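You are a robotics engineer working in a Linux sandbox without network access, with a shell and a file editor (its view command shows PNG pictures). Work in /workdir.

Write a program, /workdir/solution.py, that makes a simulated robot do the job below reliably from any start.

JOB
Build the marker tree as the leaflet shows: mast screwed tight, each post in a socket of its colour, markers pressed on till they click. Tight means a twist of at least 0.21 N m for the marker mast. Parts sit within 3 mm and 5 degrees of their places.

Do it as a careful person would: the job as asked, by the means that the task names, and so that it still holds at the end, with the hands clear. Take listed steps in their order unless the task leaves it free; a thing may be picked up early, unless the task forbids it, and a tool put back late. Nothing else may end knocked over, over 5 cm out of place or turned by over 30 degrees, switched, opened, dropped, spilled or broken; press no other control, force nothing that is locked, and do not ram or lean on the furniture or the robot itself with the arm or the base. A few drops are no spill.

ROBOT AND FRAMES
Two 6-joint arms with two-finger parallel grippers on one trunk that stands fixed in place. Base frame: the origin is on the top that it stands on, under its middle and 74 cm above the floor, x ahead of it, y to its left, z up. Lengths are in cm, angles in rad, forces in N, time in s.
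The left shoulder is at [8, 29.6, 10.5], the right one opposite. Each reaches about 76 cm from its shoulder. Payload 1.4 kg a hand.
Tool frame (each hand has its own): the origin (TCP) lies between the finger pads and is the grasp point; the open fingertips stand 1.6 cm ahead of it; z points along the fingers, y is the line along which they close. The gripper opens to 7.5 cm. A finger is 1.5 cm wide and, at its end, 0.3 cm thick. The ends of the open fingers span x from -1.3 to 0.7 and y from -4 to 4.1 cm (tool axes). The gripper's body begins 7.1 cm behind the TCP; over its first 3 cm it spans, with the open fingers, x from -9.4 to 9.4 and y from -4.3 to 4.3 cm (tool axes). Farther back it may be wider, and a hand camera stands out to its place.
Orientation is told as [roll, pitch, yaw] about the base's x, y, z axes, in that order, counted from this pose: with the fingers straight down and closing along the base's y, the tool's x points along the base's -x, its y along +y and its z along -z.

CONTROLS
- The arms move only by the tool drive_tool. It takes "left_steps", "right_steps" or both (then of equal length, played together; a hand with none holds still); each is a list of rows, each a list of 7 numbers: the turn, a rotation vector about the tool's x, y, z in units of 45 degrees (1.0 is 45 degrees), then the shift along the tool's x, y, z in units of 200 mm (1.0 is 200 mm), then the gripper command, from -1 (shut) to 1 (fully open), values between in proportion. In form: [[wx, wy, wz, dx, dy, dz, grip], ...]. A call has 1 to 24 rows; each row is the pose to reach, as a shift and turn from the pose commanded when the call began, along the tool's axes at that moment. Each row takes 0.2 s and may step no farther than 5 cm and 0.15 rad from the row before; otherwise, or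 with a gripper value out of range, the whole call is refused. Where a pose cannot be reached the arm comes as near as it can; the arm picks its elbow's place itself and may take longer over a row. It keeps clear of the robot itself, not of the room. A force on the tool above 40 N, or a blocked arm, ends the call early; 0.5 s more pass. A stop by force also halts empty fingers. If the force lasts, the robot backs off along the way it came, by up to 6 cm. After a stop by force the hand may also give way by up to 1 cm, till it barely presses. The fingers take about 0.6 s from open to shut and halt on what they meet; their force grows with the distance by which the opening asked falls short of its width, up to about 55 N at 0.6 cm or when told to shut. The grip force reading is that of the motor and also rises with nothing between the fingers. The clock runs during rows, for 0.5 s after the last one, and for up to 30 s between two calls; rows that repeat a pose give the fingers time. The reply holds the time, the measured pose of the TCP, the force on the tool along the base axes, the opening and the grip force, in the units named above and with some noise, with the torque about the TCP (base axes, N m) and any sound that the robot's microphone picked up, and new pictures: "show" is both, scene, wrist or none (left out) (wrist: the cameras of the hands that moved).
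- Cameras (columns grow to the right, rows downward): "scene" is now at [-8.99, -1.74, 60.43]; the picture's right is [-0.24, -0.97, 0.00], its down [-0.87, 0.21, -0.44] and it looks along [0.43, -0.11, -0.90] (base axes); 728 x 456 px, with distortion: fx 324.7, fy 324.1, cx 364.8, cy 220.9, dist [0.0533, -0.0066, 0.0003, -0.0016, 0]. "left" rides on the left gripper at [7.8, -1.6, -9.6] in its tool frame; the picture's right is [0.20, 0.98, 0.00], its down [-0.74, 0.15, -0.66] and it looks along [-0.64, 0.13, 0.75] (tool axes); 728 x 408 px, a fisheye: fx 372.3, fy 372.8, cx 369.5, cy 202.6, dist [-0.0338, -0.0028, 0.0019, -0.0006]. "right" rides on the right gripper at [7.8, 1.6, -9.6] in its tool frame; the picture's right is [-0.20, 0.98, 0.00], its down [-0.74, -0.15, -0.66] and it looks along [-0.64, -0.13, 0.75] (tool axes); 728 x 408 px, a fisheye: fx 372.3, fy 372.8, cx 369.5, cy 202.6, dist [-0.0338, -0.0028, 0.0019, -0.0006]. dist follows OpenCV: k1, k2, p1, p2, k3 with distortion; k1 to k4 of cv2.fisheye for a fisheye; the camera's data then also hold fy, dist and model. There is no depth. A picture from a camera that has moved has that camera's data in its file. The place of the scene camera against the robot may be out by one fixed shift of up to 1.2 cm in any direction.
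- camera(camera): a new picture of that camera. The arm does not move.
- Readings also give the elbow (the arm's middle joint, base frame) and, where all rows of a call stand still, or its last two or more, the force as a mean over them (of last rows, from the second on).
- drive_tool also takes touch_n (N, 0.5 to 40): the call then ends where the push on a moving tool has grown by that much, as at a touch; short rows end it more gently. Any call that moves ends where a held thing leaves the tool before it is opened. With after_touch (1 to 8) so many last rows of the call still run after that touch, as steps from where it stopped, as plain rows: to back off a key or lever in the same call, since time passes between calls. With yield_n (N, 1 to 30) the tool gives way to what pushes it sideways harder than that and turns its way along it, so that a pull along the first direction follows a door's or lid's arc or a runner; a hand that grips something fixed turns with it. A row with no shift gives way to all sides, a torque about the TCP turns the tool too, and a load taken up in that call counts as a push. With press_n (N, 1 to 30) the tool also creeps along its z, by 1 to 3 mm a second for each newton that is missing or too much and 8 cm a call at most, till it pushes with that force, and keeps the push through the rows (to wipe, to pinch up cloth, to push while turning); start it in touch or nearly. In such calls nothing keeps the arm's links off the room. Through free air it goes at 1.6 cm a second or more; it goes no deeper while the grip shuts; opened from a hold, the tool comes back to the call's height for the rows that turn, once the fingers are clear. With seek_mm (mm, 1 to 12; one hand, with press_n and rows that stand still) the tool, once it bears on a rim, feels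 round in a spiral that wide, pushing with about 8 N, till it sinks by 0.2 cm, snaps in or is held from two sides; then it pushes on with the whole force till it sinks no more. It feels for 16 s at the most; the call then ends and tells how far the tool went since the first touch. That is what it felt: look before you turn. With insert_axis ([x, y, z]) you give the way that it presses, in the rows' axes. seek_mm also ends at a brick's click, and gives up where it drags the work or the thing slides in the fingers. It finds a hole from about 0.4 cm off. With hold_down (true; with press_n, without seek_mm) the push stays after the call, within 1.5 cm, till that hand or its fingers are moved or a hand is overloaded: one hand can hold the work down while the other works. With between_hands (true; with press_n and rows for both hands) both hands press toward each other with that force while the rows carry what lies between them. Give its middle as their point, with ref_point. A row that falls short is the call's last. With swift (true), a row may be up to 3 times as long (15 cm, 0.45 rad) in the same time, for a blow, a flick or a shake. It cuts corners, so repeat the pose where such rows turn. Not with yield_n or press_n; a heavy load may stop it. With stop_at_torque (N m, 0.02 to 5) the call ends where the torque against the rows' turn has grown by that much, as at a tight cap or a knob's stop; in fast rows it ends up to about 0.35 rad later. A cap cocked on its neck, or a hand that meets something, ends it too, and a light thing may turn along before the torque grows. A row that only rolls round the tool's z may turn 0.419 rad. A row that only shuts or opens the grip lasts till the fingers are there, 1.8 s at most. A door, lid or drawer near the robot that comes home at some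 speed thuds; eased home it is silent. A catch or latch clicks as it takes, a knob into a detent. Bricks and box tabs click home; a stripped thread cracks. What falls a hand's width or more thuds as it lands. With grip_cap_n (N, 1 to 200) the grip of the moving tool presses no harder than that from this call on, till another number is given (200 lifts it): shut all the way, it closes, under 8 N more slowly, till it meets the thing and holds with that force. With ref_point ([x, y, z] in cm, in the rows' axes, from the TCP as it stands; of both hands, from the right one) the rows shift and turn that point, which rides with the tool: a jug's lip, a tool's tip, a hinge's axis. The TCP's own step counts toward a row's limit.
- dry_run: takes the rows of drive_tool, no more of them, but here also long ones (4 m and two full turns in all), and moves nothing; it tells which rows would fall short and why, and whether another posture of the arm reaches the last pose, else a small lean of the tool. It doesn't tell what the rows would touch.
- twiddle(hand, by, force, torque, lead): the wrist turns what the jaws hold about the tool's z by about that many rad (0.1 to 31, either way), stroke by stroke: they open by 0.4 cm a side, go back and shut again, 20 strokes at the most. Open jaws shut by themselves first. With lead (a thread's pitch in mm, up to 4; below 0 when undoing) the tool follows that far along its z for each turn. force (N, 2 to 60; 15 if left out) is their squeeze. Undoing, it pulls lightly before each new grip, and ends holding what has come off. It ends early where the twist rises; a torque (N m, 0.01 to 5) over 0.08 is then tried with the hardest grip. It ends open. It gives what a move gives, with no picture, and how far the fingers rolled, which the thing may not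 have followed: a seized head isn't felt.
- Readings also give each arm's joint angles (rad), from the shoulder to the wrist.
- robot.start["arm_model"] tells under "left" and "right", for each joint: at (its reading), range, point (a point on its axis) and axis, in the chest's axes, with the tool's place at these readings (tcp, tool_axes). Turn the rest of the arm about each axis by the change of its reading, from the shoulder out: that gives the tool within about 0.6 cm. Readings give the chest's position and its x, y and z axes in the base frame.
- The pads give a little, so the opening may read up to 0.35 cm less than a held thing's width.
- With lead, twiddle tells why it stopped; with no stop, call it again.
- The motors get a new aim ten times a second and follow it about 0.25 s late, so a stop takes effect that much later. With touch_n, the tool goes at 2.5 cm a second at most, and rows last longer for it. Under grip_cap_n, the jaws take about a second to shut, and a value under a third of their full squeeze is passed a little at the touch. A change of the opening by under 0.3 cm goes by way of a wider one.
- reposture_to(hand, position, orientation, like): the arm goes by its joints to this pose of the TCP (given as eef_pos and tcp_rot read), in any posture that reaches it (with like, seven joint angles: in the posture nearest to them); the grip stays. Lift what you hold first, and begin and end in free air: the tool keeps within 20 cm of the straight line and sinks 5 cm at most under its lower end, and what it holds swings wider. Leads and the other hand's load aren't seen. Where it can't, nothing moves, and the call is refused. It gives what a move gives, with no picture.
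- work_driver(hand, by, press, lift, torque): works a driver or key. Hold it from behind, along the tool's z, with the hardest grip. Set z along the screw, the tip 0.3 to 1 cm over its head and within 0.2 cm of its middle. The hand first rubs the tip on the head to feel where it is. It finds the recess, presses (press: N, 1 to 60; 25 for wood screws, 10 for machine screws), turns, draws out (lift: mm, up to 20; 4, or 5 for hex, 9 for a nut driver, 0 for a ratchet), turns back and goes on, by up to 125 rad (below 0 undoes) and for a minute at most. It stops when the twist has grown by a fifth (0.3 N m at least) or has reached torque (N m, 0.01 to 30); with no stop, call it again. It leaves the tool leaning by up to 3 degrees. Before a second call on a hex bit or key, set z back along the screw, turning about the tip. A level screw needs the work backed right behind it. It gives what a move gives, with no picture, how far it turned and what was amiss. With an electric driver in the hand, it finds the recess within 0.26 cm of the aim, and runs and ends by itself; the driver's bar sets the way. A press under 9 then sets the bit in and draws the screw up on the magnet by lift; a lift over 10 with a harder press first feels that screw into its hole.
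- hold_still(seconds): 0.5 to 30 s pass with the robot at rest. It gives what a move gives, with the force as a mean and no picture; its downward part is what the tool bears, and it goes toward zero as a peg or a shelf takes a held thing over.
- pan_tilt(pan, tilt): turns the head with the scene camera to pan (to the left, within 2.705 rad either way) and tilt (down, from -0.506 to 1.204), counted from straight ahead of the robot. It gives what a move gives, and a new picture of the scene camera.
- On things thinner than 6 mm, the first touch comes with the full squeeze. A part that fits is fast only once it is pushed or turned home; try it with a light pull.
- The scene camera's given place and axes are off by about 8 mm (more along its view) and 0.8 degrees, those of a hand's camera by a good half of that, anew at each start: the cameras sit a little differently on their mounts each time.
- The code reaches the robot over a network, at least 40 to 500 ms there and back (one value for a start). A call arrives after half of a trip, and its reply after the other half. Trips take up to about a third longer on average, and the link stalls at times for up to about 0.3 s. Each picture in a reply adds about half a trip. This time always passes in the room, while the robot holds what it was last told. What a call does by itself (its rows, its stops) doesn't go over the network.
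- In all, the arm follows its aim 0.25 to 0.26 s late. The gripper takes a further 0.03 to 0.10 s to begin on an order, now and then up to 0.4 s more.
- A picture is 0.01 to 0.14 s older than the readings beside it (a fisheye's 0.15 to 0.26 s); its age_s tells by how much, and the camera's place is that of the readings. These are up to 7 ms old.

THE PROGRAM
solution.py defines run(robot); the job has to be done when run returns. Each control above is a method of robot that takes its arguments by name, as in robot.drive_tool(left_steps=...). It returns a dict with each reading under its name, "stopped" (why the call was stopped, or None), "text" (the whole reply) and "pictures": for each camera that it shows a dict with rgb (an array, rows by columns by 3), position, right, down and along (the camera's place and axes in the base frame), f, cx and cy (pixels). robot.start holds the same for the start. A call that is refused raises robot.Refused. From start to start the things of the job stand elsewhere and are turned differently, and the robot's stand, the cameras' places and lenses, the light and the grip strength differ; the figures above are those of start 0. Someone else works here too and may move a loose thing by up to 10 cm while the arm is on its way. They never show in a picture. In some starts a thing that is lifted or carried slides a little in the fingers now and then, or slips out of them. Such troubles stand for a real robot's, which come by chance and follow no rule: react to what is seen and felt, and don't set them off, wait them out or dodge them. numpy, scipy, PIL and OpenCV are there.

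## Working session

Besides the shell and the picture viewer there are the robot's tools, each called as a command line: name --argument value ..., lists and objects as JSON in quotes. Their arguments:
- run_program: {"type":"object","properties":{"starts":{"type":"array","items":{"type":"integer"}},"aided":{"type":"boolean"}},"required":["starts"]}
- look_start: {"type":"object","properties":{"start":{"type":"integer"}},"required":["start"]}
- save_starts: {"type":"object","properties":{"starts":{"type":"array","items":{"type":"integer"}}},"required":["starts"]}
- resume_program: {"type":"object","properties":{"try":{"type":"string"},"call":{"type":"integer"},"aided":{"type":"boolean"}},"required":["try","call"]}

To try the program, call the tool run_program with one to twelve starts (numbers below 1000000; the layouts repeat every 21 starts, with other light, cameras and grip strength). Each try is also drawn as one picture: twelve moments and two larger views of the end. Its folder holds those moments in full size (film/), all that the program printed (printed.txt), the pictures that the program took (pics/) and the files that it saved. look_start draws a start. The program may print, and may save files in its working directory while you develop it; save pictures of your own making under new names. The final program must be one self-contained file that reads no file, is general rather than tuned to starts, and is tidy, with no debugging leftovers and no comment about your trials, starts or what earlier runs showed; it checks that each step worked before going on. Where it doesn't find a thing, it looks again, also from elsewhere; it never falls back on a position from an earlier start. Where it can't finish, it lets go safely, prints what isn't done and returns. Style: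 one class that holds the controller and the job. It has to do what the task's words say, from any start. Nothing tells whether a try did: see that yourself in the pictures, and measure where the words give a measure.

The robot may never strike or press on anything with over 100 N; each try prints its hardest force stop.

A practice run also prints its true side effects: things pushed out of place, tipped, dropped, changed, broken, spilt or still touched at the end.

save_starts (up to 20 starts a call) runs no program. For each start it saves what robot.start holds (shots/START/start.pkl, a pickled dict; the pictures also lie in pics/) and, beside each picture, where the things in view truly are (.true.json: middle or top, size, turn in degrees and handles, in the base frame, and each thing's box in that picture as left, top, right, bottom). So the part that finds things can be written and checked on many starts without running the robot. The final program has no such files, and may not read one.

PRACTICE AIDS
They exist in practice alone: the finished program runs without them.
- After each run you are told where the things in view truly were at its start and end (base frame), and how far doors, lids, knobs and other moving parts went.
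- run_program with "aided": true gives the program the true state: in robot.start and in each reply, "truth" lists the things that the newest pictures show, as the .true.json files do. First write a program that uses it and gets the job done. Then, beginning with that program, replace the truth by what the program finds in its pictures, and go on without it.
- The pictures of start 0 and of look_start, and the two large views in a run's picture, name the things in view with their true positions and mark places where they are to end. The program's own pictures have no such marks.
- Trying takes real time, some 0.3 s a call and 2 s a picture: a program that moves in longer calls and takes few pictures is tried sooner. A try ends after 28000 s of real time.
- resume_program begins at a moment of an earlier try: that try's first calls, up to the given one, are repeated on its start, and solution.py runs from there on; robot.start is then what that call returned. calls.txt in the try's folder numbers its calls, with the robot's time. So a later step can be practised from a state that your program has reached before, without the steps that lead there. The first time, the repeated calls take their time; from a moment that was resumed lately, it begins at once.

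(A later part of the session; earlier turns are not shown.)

```bash
cd /workdir/dev; sed -n 24,70p src/30_core.py; cat src/40_find.py src/50_move.py
```

```text
        self.parts = [self.spider, self.collar, self.mast, *self.posts, *self.markers, self.large]
        self.read(robot.start)

    # ------------------------------------------------------------ the estimate

    def add_body(self, name, form=None, parent=None, pose=np.eye(4), spread=np.zeros(6)):
        """A frame in the filter, with a pose in its parent and an error in its own axes."""
        first = len(self.cov)
        self.cov = block_diag(self.cov, np.diag(np.square(spread)))
        body = Record(number=len(self.bodies), name=name, shape=form, parent=parent, pose=pose, errors=None,
                      slot=slice(first, len(self.cov)), known=True)
        self.bodies.append(body)
        return body

    def add_part(self, kind):
        part = self.add_body(kind, SHAPES[kind])
        part.known = part.done = False
        return part

    def add_hand(self, name, side):
        start, home = self.robot.start, frame((6, -30 * side, 0))
        foot = self.add_body("foot", FOOT, pose=home, spread=[1, 1, 0.4, 0.015, 0.015, 0])
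        spread = np.r_[0.02, 0.015, 0.015, 0.045, 0.04, 0.04, [0.005] * 4, self.passing_error()]
        hand = self.add_body(name, parent=foot, spread=spread)
        hand.side, hand.home, hand.held, hand.opening = side, home, None, 7.5
        hand.trim, hand.synced = np.zeros(6), False
        hand.errors, hand.slack = np.r_[np.zeros(6), SAG, np.zeros(6)], np.zeros(6)
        hand.q = hand.command = solve_arm(side, self.read_tool(start, name))
        hand.fingers = self.add_body("fingers", parent=hand)
        mount = inverse(self.read_tool(start, name)) @ self.given_pose(start["pictures"][name])
        hand.camera = self.cameras[name] = self.add_body(name, None, hand, mount, [0.45] * 3 + [0.008] * 3)
        return hand

    @staticmethod
    def passing_error():
        """Joint errors that change from one posture to the next."""
        return np.array([0.0012, 0.0007, 0.0007, 0.0012, 0.0012, 0.0012])

    @staticmethod
    def read_tool(reply, name):
        turn = Rotation.from_euler("xyz", reply[name + "_tcp_rot"]).as_rotvec()
        return frame(reply[name + "_eef_pos"], turn) @ DOWN

    @staticmethod
    def given_pose(picture):
        axes = np.array([picture["right"], picture["down"], picture["along"]]).T
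        return frame(picture["position"], Rotation.from_matrix(axes).as_rotvec())
    # ------------------------------------------------------------ finding things

    def see(self, view, wanted=()):
        """Fits all known things to a picture and looks in it for those of the wanted that aren't known."""
        if view.camera.parent in self.hands:
            self.fit(view, view.camera.parent.fingers, 0.7)
        for body in (self.base, self.rack, self.spider, self.mast, self.collar, *self.posts, self.large, *self.markers):
            if body.known:
                self.fit(view, body, 0.6)
        for body in wanted:
            if not body.known and (self.rack.known or body not in self.posts):
                self.find(view, body)
        return view

    def shown(self, view, body, least=0.6):
        return view.scores.get(body.number, 0) >= least

    def table_outline(self):
        return cv2.convexHull(self.cells[self.on_table, :2].astype(np.float32))[:, 0]

    def inside_table(self, points):
        """How far points lie inside the part of the table that has been seen."""
        corners = self.table_outline()
        inward = unit(np.roll(corners, -1, 0) - corners)[:, ::-1] * [-1, 1]
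        return np.min(points[..., :2] @ inward.T - np.sum(corners * inward, 1), -1)

    def note_table(self, view):
        """Notes which cells show table and which have now been looked at."""
        points = apply(inverse(self.world(view.camera)), self.cells)
        chosen = np.flatnonzero(in_picture(view.lens, points) & (norm(points) < 3 * self.world(view.camera)[2, 3]))
        points = points[chosen]
        clear = self.cast(view.camera, unit(points))[0] > norm(points) - 3
        plain = cv2.erode(view.hues["table"].astype(np.uint8), np.ones((5, 5)))
        _, labels, stats, _ = cv2.connectedComponentsWithStats(plain)
        wide = (stats[:, cv2.CC_STAT_AREA] > 3000)[labels] & (plain > 0)
        self.on_table[chosen[clear & pixel_values(wide, project(view.lens, points))]] = True
        self.unseen[chosen[clear]] *= 1 - self.chance(norm(points[clear]))

    @staticmethod
    def chance(distances):
        """How likely a small thing is to be noticed from so far."""
        return np.clip(1.05 - distances / 200, 0, 0.9)

    def ground(self, points):
        """Height of what a thing at these places stands on."""
        height = np.zeros(points.shape[:-1])
        for board in (self.rack, self.block):
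            if board.known:
                local = apply(inverse(self.world(board)), points * [1, 1, 0] + 0.3 * UP)
                height[distance(board.shape.solids[0], local).reshape(height.shape) < 0] = 0.585
        return height

    def taken_pixels(self, view):
        """Where the picture shows the robot or a thing that is accounted for."""
        width, height = view.lens.size
        pixels = grid(np.arange(1, height, 3), np.arange(1, width, 3), 0)[:, 1::-1]
        _, material, owner = self.cast(view.camera, unproject(view.lens, pixels))
        doubtful = [part.number for part in self.parts if part.known and view.scores.get(part.number, 1) < 0.4]
        taken = (material > 0) & ~np.isin(owner, [self.rack.number, self.block.number, *doubtful])
        taken = taken.reshape(len(range(1, height, 3)), -1).astype(np.uint8)
        return cv2.resize(taken, (width, height), interpolation=cv2.INTER_NEAREST) > 0

    def likeness(self, view, taken, name, poses):
        """How well the hues of the picture agree with a thing at each pose."""
        seen, shares = inverse(self.world(view.camera)) @ poses, []
        for hue, points in PROBES[name].items():
            points = apply(seen, points)
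            pixels = project(view.lens, points)
            hidden = pixel_values(taken, pixels) | ~in_picture(view.lens, points, 1)
            shares.append(np.where(hidden, 0.5, pixel_values(view.hues[hue], pixels)).mean(1))
        return np.prod(np.array(shares) + 0.02, 0) ** (1 / len(shares))

    def guesses(self, view, body):
        """Poses at which the hues suggest a thing, best first."""
        taken, camera = self.taken_pixels(view), self.world(view.camera)
        hue, anchors = next(iter(PROBES[body.name].items()))
        pixels = np.argwhere(view.hues[hue] & ~taken)[:, ::-1]
        if len(pixels) < 3:
            return []
        rays = unproject(view.lens, pixels) @ camera[:3, :3].T
        rays = rays[rays[:, 2] < -0.3]
        rays = rays[self.inside_table(camera[:3, 3] - rays * camera[2, 3] / rays[:, 2:]) > -15]
        if len(rays) < 3:
            return []
        count = min(150 * len(rays), 15000)
        rests = [LYING[body.name]] if body in self.posts else [np.eye(4), LYING.get(body.name, np.eye(4))]
        poses = spin(self.random.uniform(-np.pi, np.pi, count)) @ self.random.choice(rests, count)
        rays, anchors = self.random.choice(rays, count), apply(poses, self.random.choice(anchors, count)[:, None])[:, 0]
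        places = camera[:3, 3] - anchors + rays * (anchors[:, 2:] - camera[2, 3]) / rays[:, 2:]
        if body in self.parts:
            places += rays * self.ground(places + anchors)[:, None] / rays[:, 2:]
        poses = frame(places) @ poses
        scores = self.likeness(view, taken, body.name, poses) * (self.inside_table(places) > -3)
        found, size = [], body.shape.radius
        while len(found) < 8 and scores.max() > 0.5:
            best = poses[scores.argmax()]
            scores[norm(poses[:, :2, 3] - best[:2, 3]) < min(1.3 * size, 4)] = 0
            for step in (0.2, 0.1, 0.05, 0.03):
                jitter = self.random.normal(size=(200, 3)) * step * [size / 2, size / 2, 1]
                jitter[0] = 0
                trials = frame(best[:3, 3] + jitter * [1, 1, 0], jitter * UP) @ frame(-best[:3, 3]) @ best
                merits = self.likeness(view, taken, body.name, trials)
                good = trials[merits > merits.max() - 0.02]
                best = good[norm(good[:, :3] - good[:, :3].mean(0)).sum(1).argmin()]
            found.append((merits.max(), best))
        return [pose for merit, pose in sorted(found, key=lambda pair: -pair[0]) if merit > 0.68]

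    def lay(self, body, pose, doubt, turn_doubt):
        """Assumes that a thing rests at about this pose."""
        lying = tilt(pose) > 0.5
        turning = lying or body not in self.parts or body is self.spider
        slant = 0.04 if lying else 0.003 if body in self.parts else 0
        spread = [doubt, doubt, 0.1 if lying else 0.015, slant, slant, turn_doubt * turning]
        self.put(body, None, pose, spread, frame(pose[:3, 3]))

    def try_pose(self, view, body, pose):
        """Fits a thing from a guess that was made in this picture."""
        self.lay(body, pose, 6, 0.5)
        sight = pose[:3, 3] - self.world(view.camera)[:3, 3]
        doubt = 0.003 * norm(sight) + 0.04 * body.shape.radius
        self.impose(body, view.camera, [doubt, doubt] + [np.inf] * 4, axes=frame(pose[:3, 3]) @ swing(UP, unit(sight)))
        self.impose(body, view.camera, [np.inf] * 5 + [0.06], axes=frame(pose[:3, 3]))
        return self.fit(view, body, 0.4 if body is self.leaflet else 0.6) or 0

    def find(self, view, body):
        """Looks for a thing anywhere in a picture."""
        before, best = self.snapshot(), (0, None)
        for pose in self.guesses(view, body):
            score = self.try_pose(view, body, pose)
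            if score >= (0.4 if body is self.leaflet else 0.6) and score > best[0] + 0.05 and self.plausible(view, body):
                best = score, self.snapshot()
            self.restore(before)
        view.scores[body.number] = best[0]
        if best[1] is None:
            return False
        self.restore(best[1])
        if body is self.rack:
            for post, cup in zip(self.posts, CUPS):
                self.put(post, self.rack, frame((*cup, 0.7)), [0.03, 0.03, 0.02, 0.015, 0.015, 0])
        return True

    def plausible(self, view, body):
        """Tells apart the pale round things, whose outlines are much alike from afar."""
        centre = apply(self.world(body), body.shape.centre)[0]
        for other in self.parts:
            if other.known and other is not body and other.name == body.name and self.shown(view, other):
                if norm(apply(self.world(other), other.shape.centre)[0] - centre) < 1.2:
                    return False
        if body not in (self.collar, self.large, *self.markers):
            return True
        seen = self.relative(view.camera, body)[0]
        inner, outer = (pixel_values(view.image, project(view.lens, apply(seen, points))).sum(1)
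                        for points in PROBES[body.name].values())
        if body is self.collar:
            return np.median(inner) > 1.3 * np.median(outer)
        return np.median(inner) > np.median(outer) * 0.95 and self.shown(view, body, 0.7)

    # ------------------------------------------------------------ keeping clear

    def gaps(self, hand, q, width, touch=(), load=None):
        """Free distance of each bead of the arm and of its load, at each posture. The fingers may touch some things."""
        _, upper, lower, wrist, palm, fingers = self.arm_beads(hand, q, width)
        groups = [upper, lower, wrist, palm, fingers]
        if load is not None:
            groups.append(self.moved_beads(self.tool_at(hand, q) @ load.pose, load.shape.beads))
        group = np.repeat(np.arange(len(groups)), [g.shape[1] for g in groups])
        beads = np.concatenate(groups, 1)
        points, radii = beads[..., :3], beads[..., 3] + np.array([0.5, 0.5, 0.4, 0.2, 0, 0])[group]
        gaps = points[..., 2] - radii - np.where(group > 0, self.floor, 0) + 0.3 * (group == 4)
        if self.wall is not None:
            gaps = np.minimum(gaps, self.wall.offset - points @ self.wall.normal - radii)
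        other = self.hands[hand is self.hands[0]]
        own = self.arm_beads(hand, q, width)[0]
        shoulder = np.concatenate([own, upper], 1)
        outer = group >= 3
        between = norm(points[:, outer, None] - shoulder[:, None, :, :3]) - shoulder[:, None, :, 3]
        gaps[:, outer] = np.minimum(gaps[:, outer], between.min(2) - radii[:, outer])
        gaps, points, radii = gaps.ravel(), points.reshape(-1, 3), radii.ravel()
        group = np.tile(group, len(q))
        theirs = np.vstack(self.arm_beads(other, other.q, other.width)[:5])
        gaps = np.minimum(gaps, (cdist(points, theirs[:, :3]) - theirs[:, 3]).min(1) - radii - 1)
        things = [b for b in self.bodies if b.shape is not None and b.known and b is not load and b.parent is not hand]
        poses = [self.world(body) for body in things]
        ranges = cdist([apply(pose, body.shape.centre)[0] for body, pose in zip(things, poses)], points) - radii
        for body, pose, away in zip(things, poses, ranges):
            near = away < body.shape.radius + 4
            if body in touch:
                near &= group != 4
            elif body is hand.parent:
                near &= group > 1
            near = np.flatnonzero(near)
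            if len(near):
                local = apply(inverse(pose), points[near])
                nearest = np.min([distance(solid, local) for solid in body.shape.solids], 0)
                gaps[near] = np.minimum(gaps[near], nearest - radii[near] - 1.5 * (body is self.leaflet))
        return gaps.reshape(len(q), -1)

    def rate(self, hand, tools, width, touch=()):
        """Cost of having the tool pass through each row of poses; infinite where it can't."""
        q = self.joints_for(hand, tools)
        room = joint_room(q).min(1)
        cost = np.full(len(q), np.inf)
        good = np.flatnonzero(room > 0.03)
        if len(good):
            gaps = self.gaps(hand, q[good].reshape(-1, 6), width, touch).reshape(len(good), -1)
            crowding = np.sort(np.exp(-np.maximum(gaps, 0) / 0.5), 1)[:, -20:].sum(1) / 5
            twisting = 0.15 * (q[good, 0, 5] ** 2 + 3 * (q[good, 0, 4] - np.pi / 2) ** 2)
            cost[good] = np.where(gaps.min(1) > 0.15, crowding + twisting + 3 * np.exp(-room[good] / 0.08), np.inf)
        return cost

    def route(self, hand, goal):
        """Postures through which straight joint moves lead freely to a goal, or None."""
        ends = np.array([hand.q, goal])
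        tips = self.tool_at(hand, ends)[:, :3, 3]
        tight = self.gaps(hand, ends, hand.width, load=hand.held).min(1)

        def free(first, last, steps):
            q = np.linspace(first, last, steps, axis=1).reshape(-1, 6)
            away = cdist(self.tool_at(hand, q)[:, :3, 3], tips)
            margin = np.minimum((tight - 0.1 + 0.2 * away).min(1), 2.0)
            good = (self.gaps(hand, q, hand.width, load=hand.held).min(1) > margin) & (joint_room(q) > min(0, joint_room(ends).min()))
            return good.reshape(-1, steps).all(1)

        def passable(postures):
            return all(free(a[None], b[None], 3 + int(self.span(a, b))).all() for a, b in zip(postures, postures[1:]))

        if passable(ends):
            return [goal]
        for scatter in (0.15, 0.3, 0.5, 0.7, 0.4, 0.9):
            shares = self.random.choice([0, 0, 0.25, 0.5, 0.75, 1, 1], (400, 1))
            vias = hand.q + shares * (goal - hand.q) + self.random.normal(size=(400, 6)) * scatter * [0.5, 1, 1, 1, 0.5, 1]
            vias = vias[joint_room(vias) > 0.03]
            vias = vias[free(vias, vias, 1)][:120]
            if len(vias) == 0:
                continue
            firsts, lasts = (vias[free(np.broadcast_to(end, vias.shape), vias, 10)] for end in ends)
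            lengths = self.span(hand.q, firsts)[:, None] + self.span(firsts[:, None], lasts) + self.span(lasts, goal)
            for index in np.argsort(lengths, axis=None)[:40]:
                first, last = firsts[index // len(lasts)], lasts[index % len(lasts)]
                postures = [first, goal] if (first == last).all() else [first, last, goal]
                if passable([hand.q] + postures):
                    return postures
        return None

    @staticmethod
    def span(first, last):
        """Roughly how far the hand's parts move between two postures."""
        return norm((last - first) * [45, 45, 35, 24, 17, 12])

    # ------------------------------------------------------------ moving

    def play(self, hand, postures, **options):
        """Commands a posture for each row. Raises RuntimeError if the arm is stopped."""
        for first in range(0, len(postures), 24):
            rows = np.asarray(postures[first:first + 24])
            steps = twist(inverse(links(hand.side, hand.command)[-1]) @ links(hand.side, rows)[-1])
            grip = np.full((len(rows), 1), np.clip(hand.opening / 3.75 - 1, -1, 1))
            steps = np.hstack([steps[:, 3:] / (np.pi / 4), steps[:, :3] / 20, grip])
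            try:
                reply = self.call("drive_tool", **{hand.name + "_steps": steps.tolist()}, **options)
            except self.robot.Refused as refusal:
                raise RuntimeError(f"a move was refused: {refusal}") from refusal
            hand.command = rows[-1]
            if reply["stopped"] or "out of reach" in reply["text"]:
                hand.command, hand.synced = hand.q, False
                raise RuntimeError(f"the {hand.name} arm stopped short: {reply['stopped'] or 'out of reach'}")

    def sync(self, hand):
        """Makes the commanded pose known again, by commanding the pose that the arm has."""
        tool = links(hand.side, hand.q)[-1]
        orientation = Rotation.from_matrix((tool @ DOWN)[:3, :3]).as_euler("xyz")
        hand.command, hand.trim = hand.q, np.zeros(6)
        try:
            self.call("reposture_to", hand=hand.name, position=tool[:3, 3].tolist(), orientation=orientation.tolist())
            hand.synced = True
        except self.robot.Refused:
            hand.synced = False

    def paced(self, hand, first, last, speed):
        """Rows for a straight joint move that starts and ends gently."""
        tools = links(hand.side, np.linspace(first, last, 21))[-1]
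        steps = twist(inverse(tools[:-1]) @ tools[1:])
        rows = 20 * np.pi / 2 * max(norm(steps[:, :3]).max() / speed, norm(steps[:, 3:]).max() / 0.135)
        return first + ease(int(rows) + 2)[:, None] * (last - first)

    def travel(self, hand, goal):
        """Takes the arm to a posture by a free way."""
        if not hand.synced:
            self.sync(hand)
        postures = self.route(hand, goal)
        if postures is None:
            raise RuntimeError(f"no free way for the {hand.name} arm")
        stops = [hand.command] + postures
        hand.trim = np.zeros(6)
        self.play(hand, np.vstack([self.paced(hand, a, b, 4.2) for a, b in zip(stops, stops[1:])] + [goal]))

    def pushing(self, hand, q, force):
        """What to add to a posture's command so that the soft joints push the tool with a force."""
        point = links(hand.side, q)[-1][:3, 3]
        return joint_twists(hand.side, q).T @ np.r_[force, np.cross(point, force)] / STIFFNESS

    def slide(self, hand, tool, speed=0.8, push=0.0, shake=0.0):
        """Moves the tool on a straight line, ending with a push downward or with a fading shake
        that frees the joints from their friction."""
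        start = self.world(hand)
        way = twist(inverse(start) @ tool)
        shares = ease(int(max(norm(way[:3]) / speed, norm(way[3:]) / 0.08, abs(push) / 3)) + 2)[:, None]
        q = self.joints_for(hand, start @ frame(shares * way[:3], shares * way[3:]))
        if joint_room(q).min() < -0.03:
            raise RuntimeError(f"the {hand.name} arm can't reach there")
        extra = hand.trim + self.pushing(hand, q[-1], -push * UP)
        rows = q + (1 - shares) * (hand.command - hand.q) + shares * extra
        waves = np.array([1, 1, -1, -1] * 3) * np.linspace(1, 0, 12) if shake else np.zeros(1)
        rows = np.vstack([rows, rows[-1] + shake * np.outer(waves, [0.7, 1, -1, 1, 1, 1])])
        self.play(hand, np.clip(rows, JOINT_LOW + 0.005, JOINT_HIGH - 0.005))

    def settle(self, hand, tool, within=0.04, point=np.zeros(3)):
        """Brings the tool to a pose in free air until a point that rides with it is within some distance."""
        for attempt in range(5):
            self.slide(hand, tool, shake=0.008)
            miss = apply(self.world(hand), point)[0] - apply(tool, point)[0]
            if norm(miss * [1, 1, 0.4]) < within:
                break
            hand.trim = hand.trim + 0.6 * np.clip(self.joints_for(hand, tool) - hand.q, -0.02, 0.02)
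        return miss

    def set_opening(self, hand, opening):
        if opening != hand.opening:
            hand.opening = opening
            self.play(hand, [hand.command] * 2)
```

```bash
cd /workdir/dev; cat src/60_survey.py src/70_job.py harness.py x1.py dbg.py lay.py
```

```text
    # ------------------------------------------------------------ looking around

    def look(self, hand, wanted=()):
        return self.see(self.picture(hand.name), wanted)

    def missing(self):
        order = [self.rack, self.base, self.spider, self.leaflet, self.block, self.mast, self.collar, self.large]
        return [body for body in order + self.markers if not body.known]

    def look_over(self, view):
        """Takes in a picture of the table at large."""
        self.see(view)
        self.note_table(view)
        for body in self.missing():
            if not any(other.name == body.name and not other.known for other in self.bodies[:body.number]):
                self.find(view, body)
        if self.rack.known:
            normal = self.world(self.rack)[:3, 1]
            self.wall = Record(normal=normal, offset=np.max(self.cells[self.on_table] @ normal) - 1)
        return view

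    def pan(self, pan, tilt_down):
        return self.view_of("scene", self.call("pan_tilt", pan=pan, tilt=tilt_down)["pictures"]["scene"])

    def folded(self, hand, heading):
        """A posture with the hand drawn in, above all that stands on the table."""
        tool = frame((6, -30 * hand.side, 0), (0, 0, heading)) @ frame((24, 0, 20), (0, -0.25, 0)) @ DOWN
        return solve_arm(hand.side, tool)

    def park(self, hand):
        """Folds the arm and turns it away from the middle, as far as there is room."""
        postures = np.array([self.folded(hand, -hand.side * heading) for heading in np.arange(1.2, -0.7, -0.2)])
        room = self.gaps(hand, postures, 7.5, load=hand.held).min(1)
        goal = postures[np.argmax(np.minimum(room, 2.5))]
        if self.span(hand.q, goal) > 3:
            self.travel(hand, goal)

    def clear_way_for(self, hand):
        self.park(self.hands[hand is self.hands[0]])

    def viewpoints(self, hand, count=500):
        """Random postures that are well clear of everything, and the camera's pose at each."""
        draw = self.random.uniform
        heading, reach = draw(-2.2, 2.6, count) * hand.side, draw(16, 52, count)
        places = np.c_[6 + reach * np.cos(heading), reach * np.sin(heading) - 30 * hand.side, draw(14, 24, count)]
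        tools = frame(places) @ spin(heading) @ frame(turn=draw([-0.5, -0.7, 0], [0.5, 0.2, 0], (count, 3)))
        q = self.joints_for(hand, tools @ spin(draw(-1.9, 1.9, count)) @ DOWN)
        q = q[joint_room(q) > 0.06]
        beads = np.concatenate(self.arm_beads(hand, q, 7.5)[3:5], 1)
        home = norm(beads[..., :2] - hand.home[:2, 3]) < 32
        q = q[((self.inside_table(beads) > 2) | home).all(1) & (self.gaps(hand, q, 7.5).min(1) > 2.5)]
        return q, self.tool_at(hand, q) @ hand.camera.pose

    def best_view(self, hands, points, weights, tried):
        """The hand and posture from which the most weight of points should be seen."""
        best = 0, None, None
        for hand in hands:
            q, cameras = self.viewpoints(hand)
            if len(q) == 0:
                continue
            seen = apply(inverse(cameras), points)
            pixels = project(hand.camera.lens, seen)
            visible = in_picture(hand.camera.lens, seen, 25) & (pixels[..., 1] < 160 + 0.5 * abs(pixels[..., 0] - 365))
            visible &= norm(seen) < 2.5 * cameras[:, None, 2, 3]
            for index, eye in enumerate(cameras[:, :3, 3]):
                for body in (self.stand, *(h.parent for h in self.hands)):
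                    back = inverse(self.world(body))
                    start, ends = apply(back, eye)[0], apply(back, points)
                    for solid in body.shape.solids:
                        visible[index] &= first_hit(solid, start, unit(ends - start)) > norm(ends - start) - 1
            merits = (visible * self.chance(norm(seen))) @ weights
            for other, posture in tried:
                if other is hand:
                    merits *= 1 - 0.9 * np.exp(-norm((q - posture) * [0.7, 1, 1, 1.5, 1.5, 0.7]) ** 2)
            if merits.max() > best[0]:
                best = merits.max(), hand, q[merits.argmax()]
        return best[1:]

    def take_best_view(self, hands, points, weights, tried):
        hand, posture = self.best_view(hands, points, weights, tried)
        if hand is None:
            return None
        tried.append((hand, posture))
        try:
            self.travel(hand, posture)
        except RuntimeError:
            return None
        return self.picture(hand.name)

    def survey(self):
        """Finds everything on the table, and learns the errors of both arms from what their cameras see."""
        for name, picture in self.robot.start["pictures"].items():
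            view = self.view_of(name, picture)
            if name != "scene":
                self.see(view)
        for hand in self.hands:
            self.sync(hand)
            self.play(hand, self.paced(hand, hand.command, self.folded(hand, hand.side * hand.q[0]), 3.5))
        for pan in (0.0, 0.6, -0.6):
            self.look_over(self.pan(pan, 1.1))
        self.floor, tried = 11, []
        for hand in self.hands:
            self.clear_way_for(hand)
            marks = np.vstack([apply(self.world(body), body.shape.beads[::3, :3])
                               for body in (self.base, self.rack, self.spider) if body.known] or [self.cells[::20]])
            for _ in range(4):
                view = self.take_best_view([hand], marks, np.ones(len(marks)), tried)
                if view is not None:
                    self.look_over(view)
        for attempt in range(24):
            if all(body is self.block for body in self.missing()):
                break
            if attempt % 6 == 0:
                for hand in self.hands:
                    self.park(hand)
                for pan in (0.7, -0.7):
                    self.look_over(self.pan(pan, 1.1))
                continue
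            near = cdist(self.cells, [hand.home[:3, 3] for hand in self.hands]).min(1)
            chosen = np.flatnonzero((self.inside_table(self.cells) > -4) & (near < 70))
            chosen = self.random.choice(chosen, 600, p=self.unseen[chosen] / self.unseen[chosen].sum())
            view = self.take_best_view(self.hands, self.cells[chosen], np.ones(len(chosen)), tried)
            if view is not None:
                self.look_over(view)
        self.floor = 0 if self.mast.known and self.rack.known else 11

    # ------------------------------------------------------------ grasping

    def grips(self, part, leans=LEANS):
        """Tool poses in the part's axes, by way of holding and by turn about its axis, and the lean of each way."""
        how, ways = HANDLING[part.name], []
        for height in how.heights:
            for lean in leans:
                aside = np.clip(-0.2 + 0.8 * lean, -0.3, 0.25) if height - how.lowest < 0.6 else -0.2
                corner = max((0.64 - aside) * np.sin(lean), (-0.53 - aside) * np.sin(lean))
                depth = max(FINGER_TIP - (height - how.lowest - corner) / np.cos(lean), 0.2)
                ways.append(frame((0, 0, height), (0, -lean, 0)) @ DOWN @ frame((-aside, 0, -min(depth, 1.3))))
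        ways, leans = np.array(ways), np.tile(leans, len(how.heights))
        if part is self.spider:
            holds = [spin(angle) @ frame((3.5, 0, 0), (0, 0, flip)) for angle in ARM_ANGLES for flip in (0, np.pi)]
            return (np.array(holds)[:, None] @ ways).reshape(-1, 1, 4, 4), np.tile(leans, len(holds))
        return spin(YAWS) @ ways[:, None], leans

    def opening_for(self, part):
        return HANDLING[part.name].width + 1.5

    def rise_of(self, part):
        """How far a part is lifted straight up when it is picked."""
        return 3.0

    def rate_picks(self, hand, part, tools):
        steps = [tools, tools @ lift(-2.2), tools @ lift(-4.5), lift(self.rise_of(part)) @ tools]
        return self.rate(hand, np.stack(steps, -3).reshape(-1, 4, 4, 4), self.opening_for(part), [part]).reshape(tools.shape[:-2])

    def rate_places(self, hand, part, tools):
        rise = HANDLING[part.name].travel + 1.8
        steps = [tools, lift(rise / 2) @ tools, lift(rise) @ tools, tools @ lift(-3)]
        known, part.known = part.known, False
        cost = self.rate(hand, np.stack(steps, -3).reshape(-1, 4, 4, 4), self.opening_for(part))
        part.known = known
        return cost.reshape(tools.shape[:-2])

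    def plan(self, part, seat, leans=LEANS):
        """The cheapest hand and grip that take a part from where it is to a seat: cost, hand, grip."""
        grips, leans = self.grips(part, leans)
        best = np.inf, None, None
        for hand in self.hands:
            picks = self.rate_picks(hand, part, self.world(part) @ grips)
            cost = picks.min(1) + ((leans - 0.2) / 0.45) ** 2
            usable = np.isfinite(cost)
            if usable.any():
                cost[usable] += self.rate_places(hand, part, seat @ grips[usable]).min(1)
            if cost.min() < best[0]:
                best = cost.min(), hand, grips[cost.argmin(), picks[cost.argmin()].argmin()]
        return best

    def pick(self, hand, part, grip):
        """Takes a part with a grip given in its own axes, and lifts it."""
        how = HANDLING[part.name]
        self.clear_way_for(hand)
        self.set_opening(hand, self.opening_for(part))
        self.travel(hand, self.joints_for(hand, self.world(part) @ grip @ lift(-4.5)))
        self.loosen(part, [0.1, 0.1, 0, 0, 0, 0], frame(self.world(part)[:3, 3]))
        if not self.shown(self.look(hand), part):
            raise RuntimeError(f"the {part.name} isn't where it was")
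        self.slide(hand, self.world(part) @ grip @ lift(-1.0))
        self.settle(hand, self.world(part) @ grip @ lift(-0.4), 0.1)
        if not self.shown(self.look(hand), part, 0.5):
            raise RuntimeError(f"the {part.name} isn't between the fingers")
        self.settle(hand, self.world(part) @ grip, 0.08)
        self.set_opening(hand, 0)
        if abs(hand.width - how.width + 0.1) > 0.35:
            raise RuntimeError(f"the fingers closed to {hand.width} cm on the {part.name}")
        self.attach(part, hand)
        hand.held = part
        self.loosen(part, [0.04, 0.15, 0.02, 0.01, 0.01, 0.03 * (part is self.spider)], self.world(hand))
        self.slide(hand, lift(self.rise_of(part)) @ self.world(hand), 0.5)

    def release(self, hand, parent, pose, spread):
        part, hand.held = hand.held, None
        self.put(part, parent, pose, spread)
        self.set_opening(hand, self.opening_for(part))
        self.slide(hand, self.world(hand) @ lift(-3))

    # ------------------------------------------------------------ mounting

    def tool_over(self, hand, parent, pose, gap):
        """The tool pose that holds the hand's part straight over its seat."""
        part, seat = hand.held, self.world(parent) @ pose @ lift(gap)
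        if part is not self.spider:
            now = self.world(part)
            seat[:3, :3] = (swing(now[:3, 2], seat[:3, 2]) @ now)[:3, :3]
        return seat @ inverse(part.pose)

    def offset(self, part, parent, pose):
        """Where a part is in the axes of its seat."""
        return inverse(self.world(parent) @ pose) @ self.world(part)

    def carry(self, hand, parent, pose):
        part = hand.held
        turns = spin(np.zeros(1) if part is self.spider else YAWS)
        tools = self.world(parent) @ pose @ turns @ inverse(part.pose)
        cost = self.rate_places(hand, part, tools)
        if not np.isfinite(cost.min()):
            raise RuntimeError(f"no room to mount the {part.name}")
        self.travel(hand, self.joints_for(hand, lift(HANDLING[part.name].travel + 1.8) @ tools[cost.argmin()]))

    def check_load(self, hand):
        part = hand.held
        self.loosen(part, [0.03, 0.01, 0.03, 0.003, 0.01, 0.003], self.world(hand))
        view = self.look(hand)
        if not self.shown(view, part, 0.5):
            raise RuntimeError(f"the {part.name} isn't in the fingers as it was")

    def line_up(self, hand, parent, pose, gap):
        part = hand.held
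        for attempt in range(4):
            self.settle(hand, self.tool_over(hand, parent, pose, gap), 0.03, part.pose[:3, 3])
            self.look(hand)
            if norm(self.offset(part, parent, pose)[:2, 3]) < 0.05:
                break

    def insert(self, hand, parent, pose):
        part, how = hand.held, HANDLING[hand.held.name]
        self.check_load(hand)
        self.line_up(hand, parent, pose, how.travel + 0.3)
        self.slide(hand, self.tool_over(hand, parent, pose, how.travel - 0.4), 0.1)
        self.slide(hand, self.tool_over(hand, parent, pose, 0), 0.2)
        for share in (0.33, 0.66, 1):
            self.slide(hand, self.tool_over(hand, parent, pose, 0), 0.2, push=how.push * share)
        self.slide(hand, self.world(hand), 0.2)

    def mount(self, part, parent, pose):
        cost, hand, grip = self.plan(part, self.world(parent) @ pose, np.zeros(1) if part is self.mast else LEANS)
        if hand is None:
            raise RuntimeError(f"no way to take the {part.name} to its seat")
        self.pick(hand, part, grip)
        self.carry(hand, parent, pose)
        self.insert(hand, parent, pose)
        return hand

    def spider_seat(self):
        along = (inverse(self.world(self.base)) @ self.world(self.rack))[:2, 0]
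        return frame((0, 0, 2.3), (0, 0, np.round(np.arctan2(along[1], along[0]) / (np.pi / 2)) * np.pi / 2))


def run(robot):
    TreeBuilder(robot).build()


# ======================= dev harness =======================
import pickle as _pk, os as _os, time as _tm, traceback as _tb, functools as _ft
np.set_printoptions(precision=2, suppress=True, linewidth=200)
def _extra(o):
    return [l for l in o.get('text','').split('\n') if l and not l.startswith(('left_','right_','chest','head pan','time_s')) and 'joints allow' not in l]
class Dev(TreeBuilder):
    ncalls=0; now=0.; npic=0; depth=0; verbose=True
    def __getstate__(s):
        d=dict(s.__dict__); d.pop('robot',None); d['sounds']=''; return d
    def say(s,*a):
        open('trace.txt','a').write(f'[{s.ncalls} {s.now:.0f}s] '+'  '*s.depth+' '.join(str(x) for x in a)+'\n')
    def call(s,control,**k):
        o=super().call(control,**k); s.ncalls+=1; s.now=o.get('time_s',s.now); s.last=o.get('truth')
        x=_extra(o)
        if (x and control not in('camera','pan_tilt')) or o.get('stopped'): s.say('TEXT',control,o.get('stopped'),x)
        return o
    def view_of(s,name,picture):
        v=super().view_of(name,picture); s.npic+=1; v.n=s.npic
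        _os.makedirs('v',exist_ok=True); p=dict(picture); p['rgb']=cv2.imencode('.jpg',picture['rgb'],[cv2.IMWRITE_JPEG_QUALITY,97,cv2.IMWRITE_JPEG_SAMPLING_FACTOR,cv2.IMWRITE_JPEG_SAMPLING_FACTOR_444])[1]
        d=s.__getstate__(); d['cov']=s.cov
        _pk.dump((d,name,p),open(f'v/{s.npic}.pkl','wb')); return v
    def see(s,view,*a):
        v=super().see(view,*a)
        s.say(f'pic {view.n} {view.camera.name}',' '.join(f"{s.tag(s.bodies[i])}:{int(x*99)}" for i,x in view.scores.items())); return v
    def find(s,view,body):
        r=super().find(view,body)
        if r: s.say('found',s.tag(body),s.world(body)[:3,3],f'{view.scores[body.number]:.2f} tilt {np.degrees(tilt(s.world(body))):.0f}')
        return r
    def tag(s,b): return ''.join(w[0] for w in b.name.split())+str(b.number) if ' ' in b.name else b.name[:4]
    def fmt(s,x):
        if isinstance(x,Record): return s.tag(x) if hasattr(x,'number') else '.'
        if isinstance(x,np.ndarray) and x.shape==(4,4): return str(x[:3,3])
        if isinstance(x,np.ndarray) and x.size>6: return '..'
        if isinstance(x,(tuple,list)): return '('+','.join(s.fmt(y) for y in x[:4])+')'
        return f'{x:.2f}' if isinstance(x,float) else str(x)
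    def checkpoint(s,name):
        _pk.dump(s.__getstate__(),open(f'ck_{name}.pkl','wb')); s.say('CHECKPOINT',name,'call',s.ncalls); print('checkpoint',name,'call',s.ncalls)
    def slide(s,hand,tool,*a,**k):
        super().slide(hand,tool,*a,**k); T=s.world(hand); x=''
        if hand.held is not None and getattr(s,'seat',None): o=s.offset(hand.held,*s.seat); x=f'off {o[:3,3]} tilt {np.degrees(tilt(o)):.1f}'
        s.say('slide',k or '','miss',T[:3,3]-tool[:3,3],'F',hand.force,'w',hand.width,x)
    def carry(s,hand,parent,pose):
        s.seat=(parent,pose); return super().carry(hand,parent,pose)
    def release(s,*a,**k):
        s.seat=None; return super().release(*a,**k)
    def look(s,hand,*a):
        v=super().look(hand,*a)
        if hand.held is not None:
            x=''
            if getattr(s,'seat',None):
                o=s.offset(hand.held,*s.seat); J=s.relative(s.seat[0],hand.held)[1]; x=f'off {o[:3,3]} tilt {np.degrees(tilt(o)):.1f} sd {np.sqrt(np.diag(J@s.cov@J.T))[:3]}'
            s.say('  held',hand.held.pose[:3,3],hand.held.pose[:3,2],x)
        return v
def _traced(name):
    f=getattr(Dev,name)
    def g(s,*a,**k):
        s.say(name,*[s.fmt(x) for x in a]); s.depth+=1; t=_tm.process_time()
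        try:
            r=f(s,*a,**k)
            if r is not None: s.say('->',s.fmt(r),f'cpu {_tm.process_time()-t:.1f}')
            return r
        except RuntimeError as e:
            if not hasattr(e,'said'): s.say('RAISE',e); e.said=1
            raise
        finally: s.depth-=1
    setattr(Dev,name,g)
for _n in 'survey travel park plan pick carry insert line_up release mount sync search relay screw verify recover seat_check put_down'.split():
    if hasattr(Dev,_n): _traced(_n)
def restore(robot,path):
    d=Dev.__new__(Dev); d.__dict__.update(_pk.load(open(path,'rb'))); d.robot=robot; d.depth=0; d.read(robot.start); return d
def run(robot):
    d=Dev(robot)
    try:
        d.survey(); d.checkpoint('survey')
        seat=d.spider_seat(); h=d.mount(d.spider,d.base,seat); d.release(h,d.base,seat,[.05,.05,.1,.02,.02,.03]); d.look(h); d.say('spider',twist(d.spider.pose)); d.checkpoint('spider')
        seat=lift(3.42); h=d.mount(d.collar,d.base,seat); d.release(h,d.base,seat,[.05,.05,.1,.01,.01,0]); d.look(h); d.say('collar',twist(d.collar.pose)); d.checkpoint('collar')
        seat=lift(4.29); h=d.mount(d.mast,d.base,seat); d.checkpoint('mast')
    except Exception: d.say(_tb.format_exc()); print(_tb.format_exc())
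import sys,pickle,time; sys.path.insert(0,'/workdir/dev')
from tree import *
np.set_printoptions(precision=3,suppress=True,linewidth=170)
def sheet(ims,cols,name='/workdir/dev/a.png'):
    ims=list(ims)
    while len(ims)%cols: ims.append(np.zeros_like(ims[0]))
    cv2.imwrite(name,np.vstack([np.hstack(ims[i:i+cols]) for i in range(0,len(ims),cols)])[...,::-1])
def draw(b,view,f=1,beads=False,roi=None,bodies=None):
    im=cv2.resize(view.image.clip(0,255).astype(np.uint8),None,fx=f,fy=f,interpolation=cv2.INTER_CUBIC)
    for body in (bodies if bodies is not None else b.bodies):
        if body.shape is not None and body.known:
            e=b.edges(view,body)
            if e is not None:
                for u in e.pixels: cv2.circle(im,tuple(int(x) for x in ((u+.5)*f-.5)*16),10,(255,0,255),-1,cv2.LINE_AA,4)
    if beads:
        back=inverse(b.world(view.camera))
        for h in b.hands:
            if h.camera is view.camera: continue
            B=np.vstack(b.arm_beads(h,h.q,h.width))
            for body in (b.stand,h.parent): B=np.vstack([B,b.moved_beads(b.world(body),body.shape.beads)]) if body is b.stand else B
            for x in B:
                c=apply(back,x[:3])[0]
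                if c[2]>x[3]:
                    P=outline(ball('robot',x[3],c),np.zeros(3),0.01)[0]
                    if (unit(P)[:,2]>.35).all(): cv2.polylines(im,[(project(view.lens,P)*f).astype(np.int32)],True,(255,255,0),1,cv2.LINE_AA)
    return im if roi is None else im[int(roi[1]*f):int(roi[3]*f),int(roi[0]*f):int(roi[2]*f)]
def sd(b,ref,body):
    T,J=b.relative(ref,body); return np.sqrt(np.diag(J@b.cov@J.T))
from vis0 import *
import json
def truth(s):
    T={}
    for c in ('scene','left','right'):
        for t in json.load(open(f'/workdir/shots/{s}/pics/000_{c}.true.json'))['things']: T[(t['name'],tuple(t['centre']))]=t
    return list(T.values())
if __name__=='__main__':
  ims=[]
  for s in range(21):
    T=truth(s); P=[t for t in T if 'post' in t['name']]; d=pickle.load(open(f'../shots/{s}/start.pkl','rb'))
    print(s,len(T),sorted(set(t['name'] for t in T)-{'red post','blue post','yellow post','small marker','large marker','marker mast','clamp collar','marker spider'}),[t['size'] for t in T if 'spider' in t['name']],[t['yaw'] for t in P][:1],[(t['name'][0],t['centre'][:2]) for t in P if t['name'][0]=='r'])
    ims.append(cv2.resize(d['pictures']['scene']['rgb'],None,fx=.55,fy=.55,interpolation=cv2.INTER_AREA)); cv2.putText(ims[-1],str(s),(5,240),0,.8,(255,255,0),2)
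  sheet(ims[1:],4,'a.png')
```

run_program --starts '[1,0]'

```text
start 1: the program ran to its end; ended at 158 s after 58 calls; force stops 0; side effects: none; picture: runs/008_start1/film.png
truly, at the start (base frame, cm): marker spider middle [32.4, 13.1, 1.0], turned 9.0 degrees; clamp collar middle [17.9, 8.2, 0.5], turned -151.0 degrees; red post middle [29.0, -20.7, 3.5], turned -90.0 degrees; blue post middle [29.0, -40.3, 5.6], turned -90.0 degrees; yellow post middle [29.0, -30.5, 4.5], turned -90.0 degrees; red post middle [29.0, -35.4, 3.5], turned -90.0 degrees; blue post middle [29.0, -25.6, 5.6], turned -90.0 degrees; yellow post middle [29.0, -45.2, 4.5], turned -90.0 degrees; marker mast middle [36.5, -10.3, 5.4], turned 9.0 degrees; small marker middle [20.3, -16.5, 1.0], turned 153.0 degrees; small marker middle [36.3, -30.9, 1.0], turned -54.0 degrees; small marker middle [33.6, -26.5, 1.0], turned -51.0 degrees; small marker middle [39.5, -37.3, 1.0], turned 15.0 degrees; small marker middle [24.3, -14.1, 1.0], turned 96.0 degrees; small marker middle [16.9, -32.5, 1.0], turned -55.0 degrees; large marker middle [48.9, 22.8, 1.5], turned 44.0 degrees
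truly, at the end (base frame, cm): marker spider middle [26.8, -8.4, 3.4], turned -90.0 degrees; clamp collar middle [9.2, 5.4, 0.5], turned -149.0 degrees; red post middle [29.0, -20.7, 3.5], turned -90.0 degrees; blue post middle [29.0, -40.3, 5.6], turned -90.0 degrees; yellow post middle [29.0, -30.5, 4.5], turned -90.0 degrees; red post middle [29.0, -35.4, 3.5], turned -90.0 degrees; blue post middle [29.0, -25.6, 5.6], turned -90.0 degrees; yellow post middle [29.0, -45.2, 4.5], turned -90.0 degrees; marker mast middle [36.5, -10.3, 5.4], turned 9.0 degrees; small marker middle [20.3, -16.5, 1.0], turned 153.0 degrees; small marker middle [36.3, -30.9, 1.0], turned -54.0 degrees; small marker middle [33.6, -26.5, 1.0], turned -51.0 degrees; small marker middle [39.5, -37.3, 1.0], turned 15.0 degrees; small marker middle [24.3, -14.1, 1.0], turned 96.0 degrees; small marker middle [16.9, -32.5, 1.0], turned -55.0 degrees; large marker middle [48.9, 22.8, 1.5], turned 44.0 degrees
checkpoint survey call 28
checkpoint spider call 55
Traceback (most recent call last):
  File "solution.py", line 1522, in run
    seat=lift(3.42); h=d.mount(d.collar,d.base,seat); d.release(h,d.base,seat,[.05,.05,.1,.01,.01,0]); d.look(h); d.say('collar',twist(d.collar.pose)); d.checkpoint('collar')
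                       ~~~~~~~^^^^^^^^^^^^^^^^^^^^^^
  File "solution.py", line 1505, in g
    r=f(s,*a,**k)
  File "solution.py", line 1433, in mount
    self.pick(hand, part, grip)
    ~~~~~~~~~^^^^^^^^^^^^^^^^^^
  File "solution.py", line 1505, in g
    r=f(s,*a,**k)
  File "solution.py", line 1361, in pick
    raise RuntimeError(f"the {part.name} isn't where it was")
RuntimeError: the collar isn't where it was

start 0: the program ran to its end; ended at 144 s after 62 calls; force stops 0; side effects: none; picture: runs/008_start0/film.png
truly, at the start (base frame, cm): marker spider middle [31.8, -9.6, 1.0], turned -13.0 degrees; clamp collar middle [13.0, 17.6, 0.5], turned 51.0 degrees; red post middle [42.2, -29.5, 3.5], turned -45.0 degrees; blue post middle [56.1, -43.4, 5.6], turned -45.0 degrees; yellow post middle [49.2, -36.5, 4.5], turned -45.0 degrees; red post middle [52.6, -39.9, 3.5], turned -45.0 degrees; blue post middle [45.7, -33.0, 5.6], turned -45.0 degrees; yellow post middle [59.6, -46.8, 4.5], turned -45.0 degrees; marker mast middle [-6.3, 5.3, 5.4], turned 177.0 degrees; small marker middle [40.3, -22.9, 1.0], turned -103.0 degrees; small marker middle [51.9, -14.1, 1.0], turned -179.0 degrees; small marker middle [26.5, -24.8, 1.0], turned -142.0 degrees; small marker middle [29.0, -31.1, 1.0], turned 56.0 degrees; small marker middle [62.2, -30.2, 1.0], turned 127.0 degrees; small marker middle [27.0, -36.4, 1.0], turned -41.0 degrees; large marker middle [17.6, 1.7, 1.5], turned -28.0 degrees
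truly, at the end (base frame, cm): marker spider middle [32.0, -22.3, 3.4], turned -45.0 degrees; clamp collar middle [13.0, 17.6, 0.5], turned 51.0 degrees; red post middle [42.2, -29.5, 3.5], turned -45.0 degrees; blue post middle [56.1, -43.4, 5.6], turned -45.0 degrees; yellow post middle [49.2, -36.5, 4.5], turned -45.0 degrees; red post middle [52.6, -39.9, 3.5], turned -45.0 degrees; blue post middle [45.7, -33.0, 5.6], turned -45.0 degrees; yellow post middle [59.6, -46.8, 4.5], turned -45.0 degrees; small marker middle [40.3, -22.9, 1.0], turned -103.0 degrees; small marker middle [51.9, -14.1, 1.0], turned -179.0 degrees; small marker middle [26.5, -24.8, 1.0], turned -142.0 degrees; small marker middle [29.0, -31.1, 1.0], turned 56.0 degrees; small marker middle [62.2, -30.2, 1.0], turned 127.0 degrees; small marker middle [27.0, -36.4, 1.0], turned -41.0 degrees; large marker middle [17.6, 1.7, 1.5], turned -28.0 degrees
checkpoint survey call 28
checkpoint spider call 54
Traceback (most recent call last):
  File "solution.py", line 1522, in run
    seat=lift(3.42); h=d.mount(d.collar,d.base,seat); d.release(h,d.base,seat,[.05,.05,.1,.01,.01,0]); d.look(h); d.say('collar',twist(d.collar.pose)); d.checkpoint('collar')
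                       ~~~~~~~^^^^^^^^^^^^^^^^^^^^^^
  File "solution.py", line 1505, in g
    r=f(s,*a,**k)
  File "solution.py", line 1433, in mount
    self.pick(hand, part, grip)
    ~~~~~~~~~^^^^^^^^^^^^^^^^^^
  File "solution.py", line 1505, in g
    r=f(s,*a,**k)
  File "solution.py", line 1366, in pick
    self.settle(hand, self.world(part) @ grip, 0.08)
    ~~~~~~~~~~~^^^^^^^^^^^^^^^^^^^^^^^^^^^^^^^^^^^^^
  File "solution.py", line 1165, in settle
    self.slide(hand, tool, shake=0.008)
    ~~~~~~~~~~^^^^^^^^^^^^^^^^^^^^^^^^^
  File "solution.py", line 1485, in slide
    super().slide(hand,tool,*a,**k); T=s.world(hand); x=''
    ~~~~~~~~~~~~~^^^^^^^^^^^^^^^^^^
  File "solution.py", line 1160, in slide
    self.play(hand, np.clip(rows, JOINT_LOW + 0.005, JOINT_HIGH - 0.005))
    ~~~~~~~~~^^^^^^^^^^^^^^^^^^^^^^^^^^^^^^^^^^^^^^^^^^^^^^^^^^^^^^^^^^^^
  File "solution.py", line 1111, in play
    raise RuntimeError(f"the {hand.name} arm stopped short: {reply['stopped'] or 'out of reach'}")
RuntimeError: the right arm stopped short: out of reach
```

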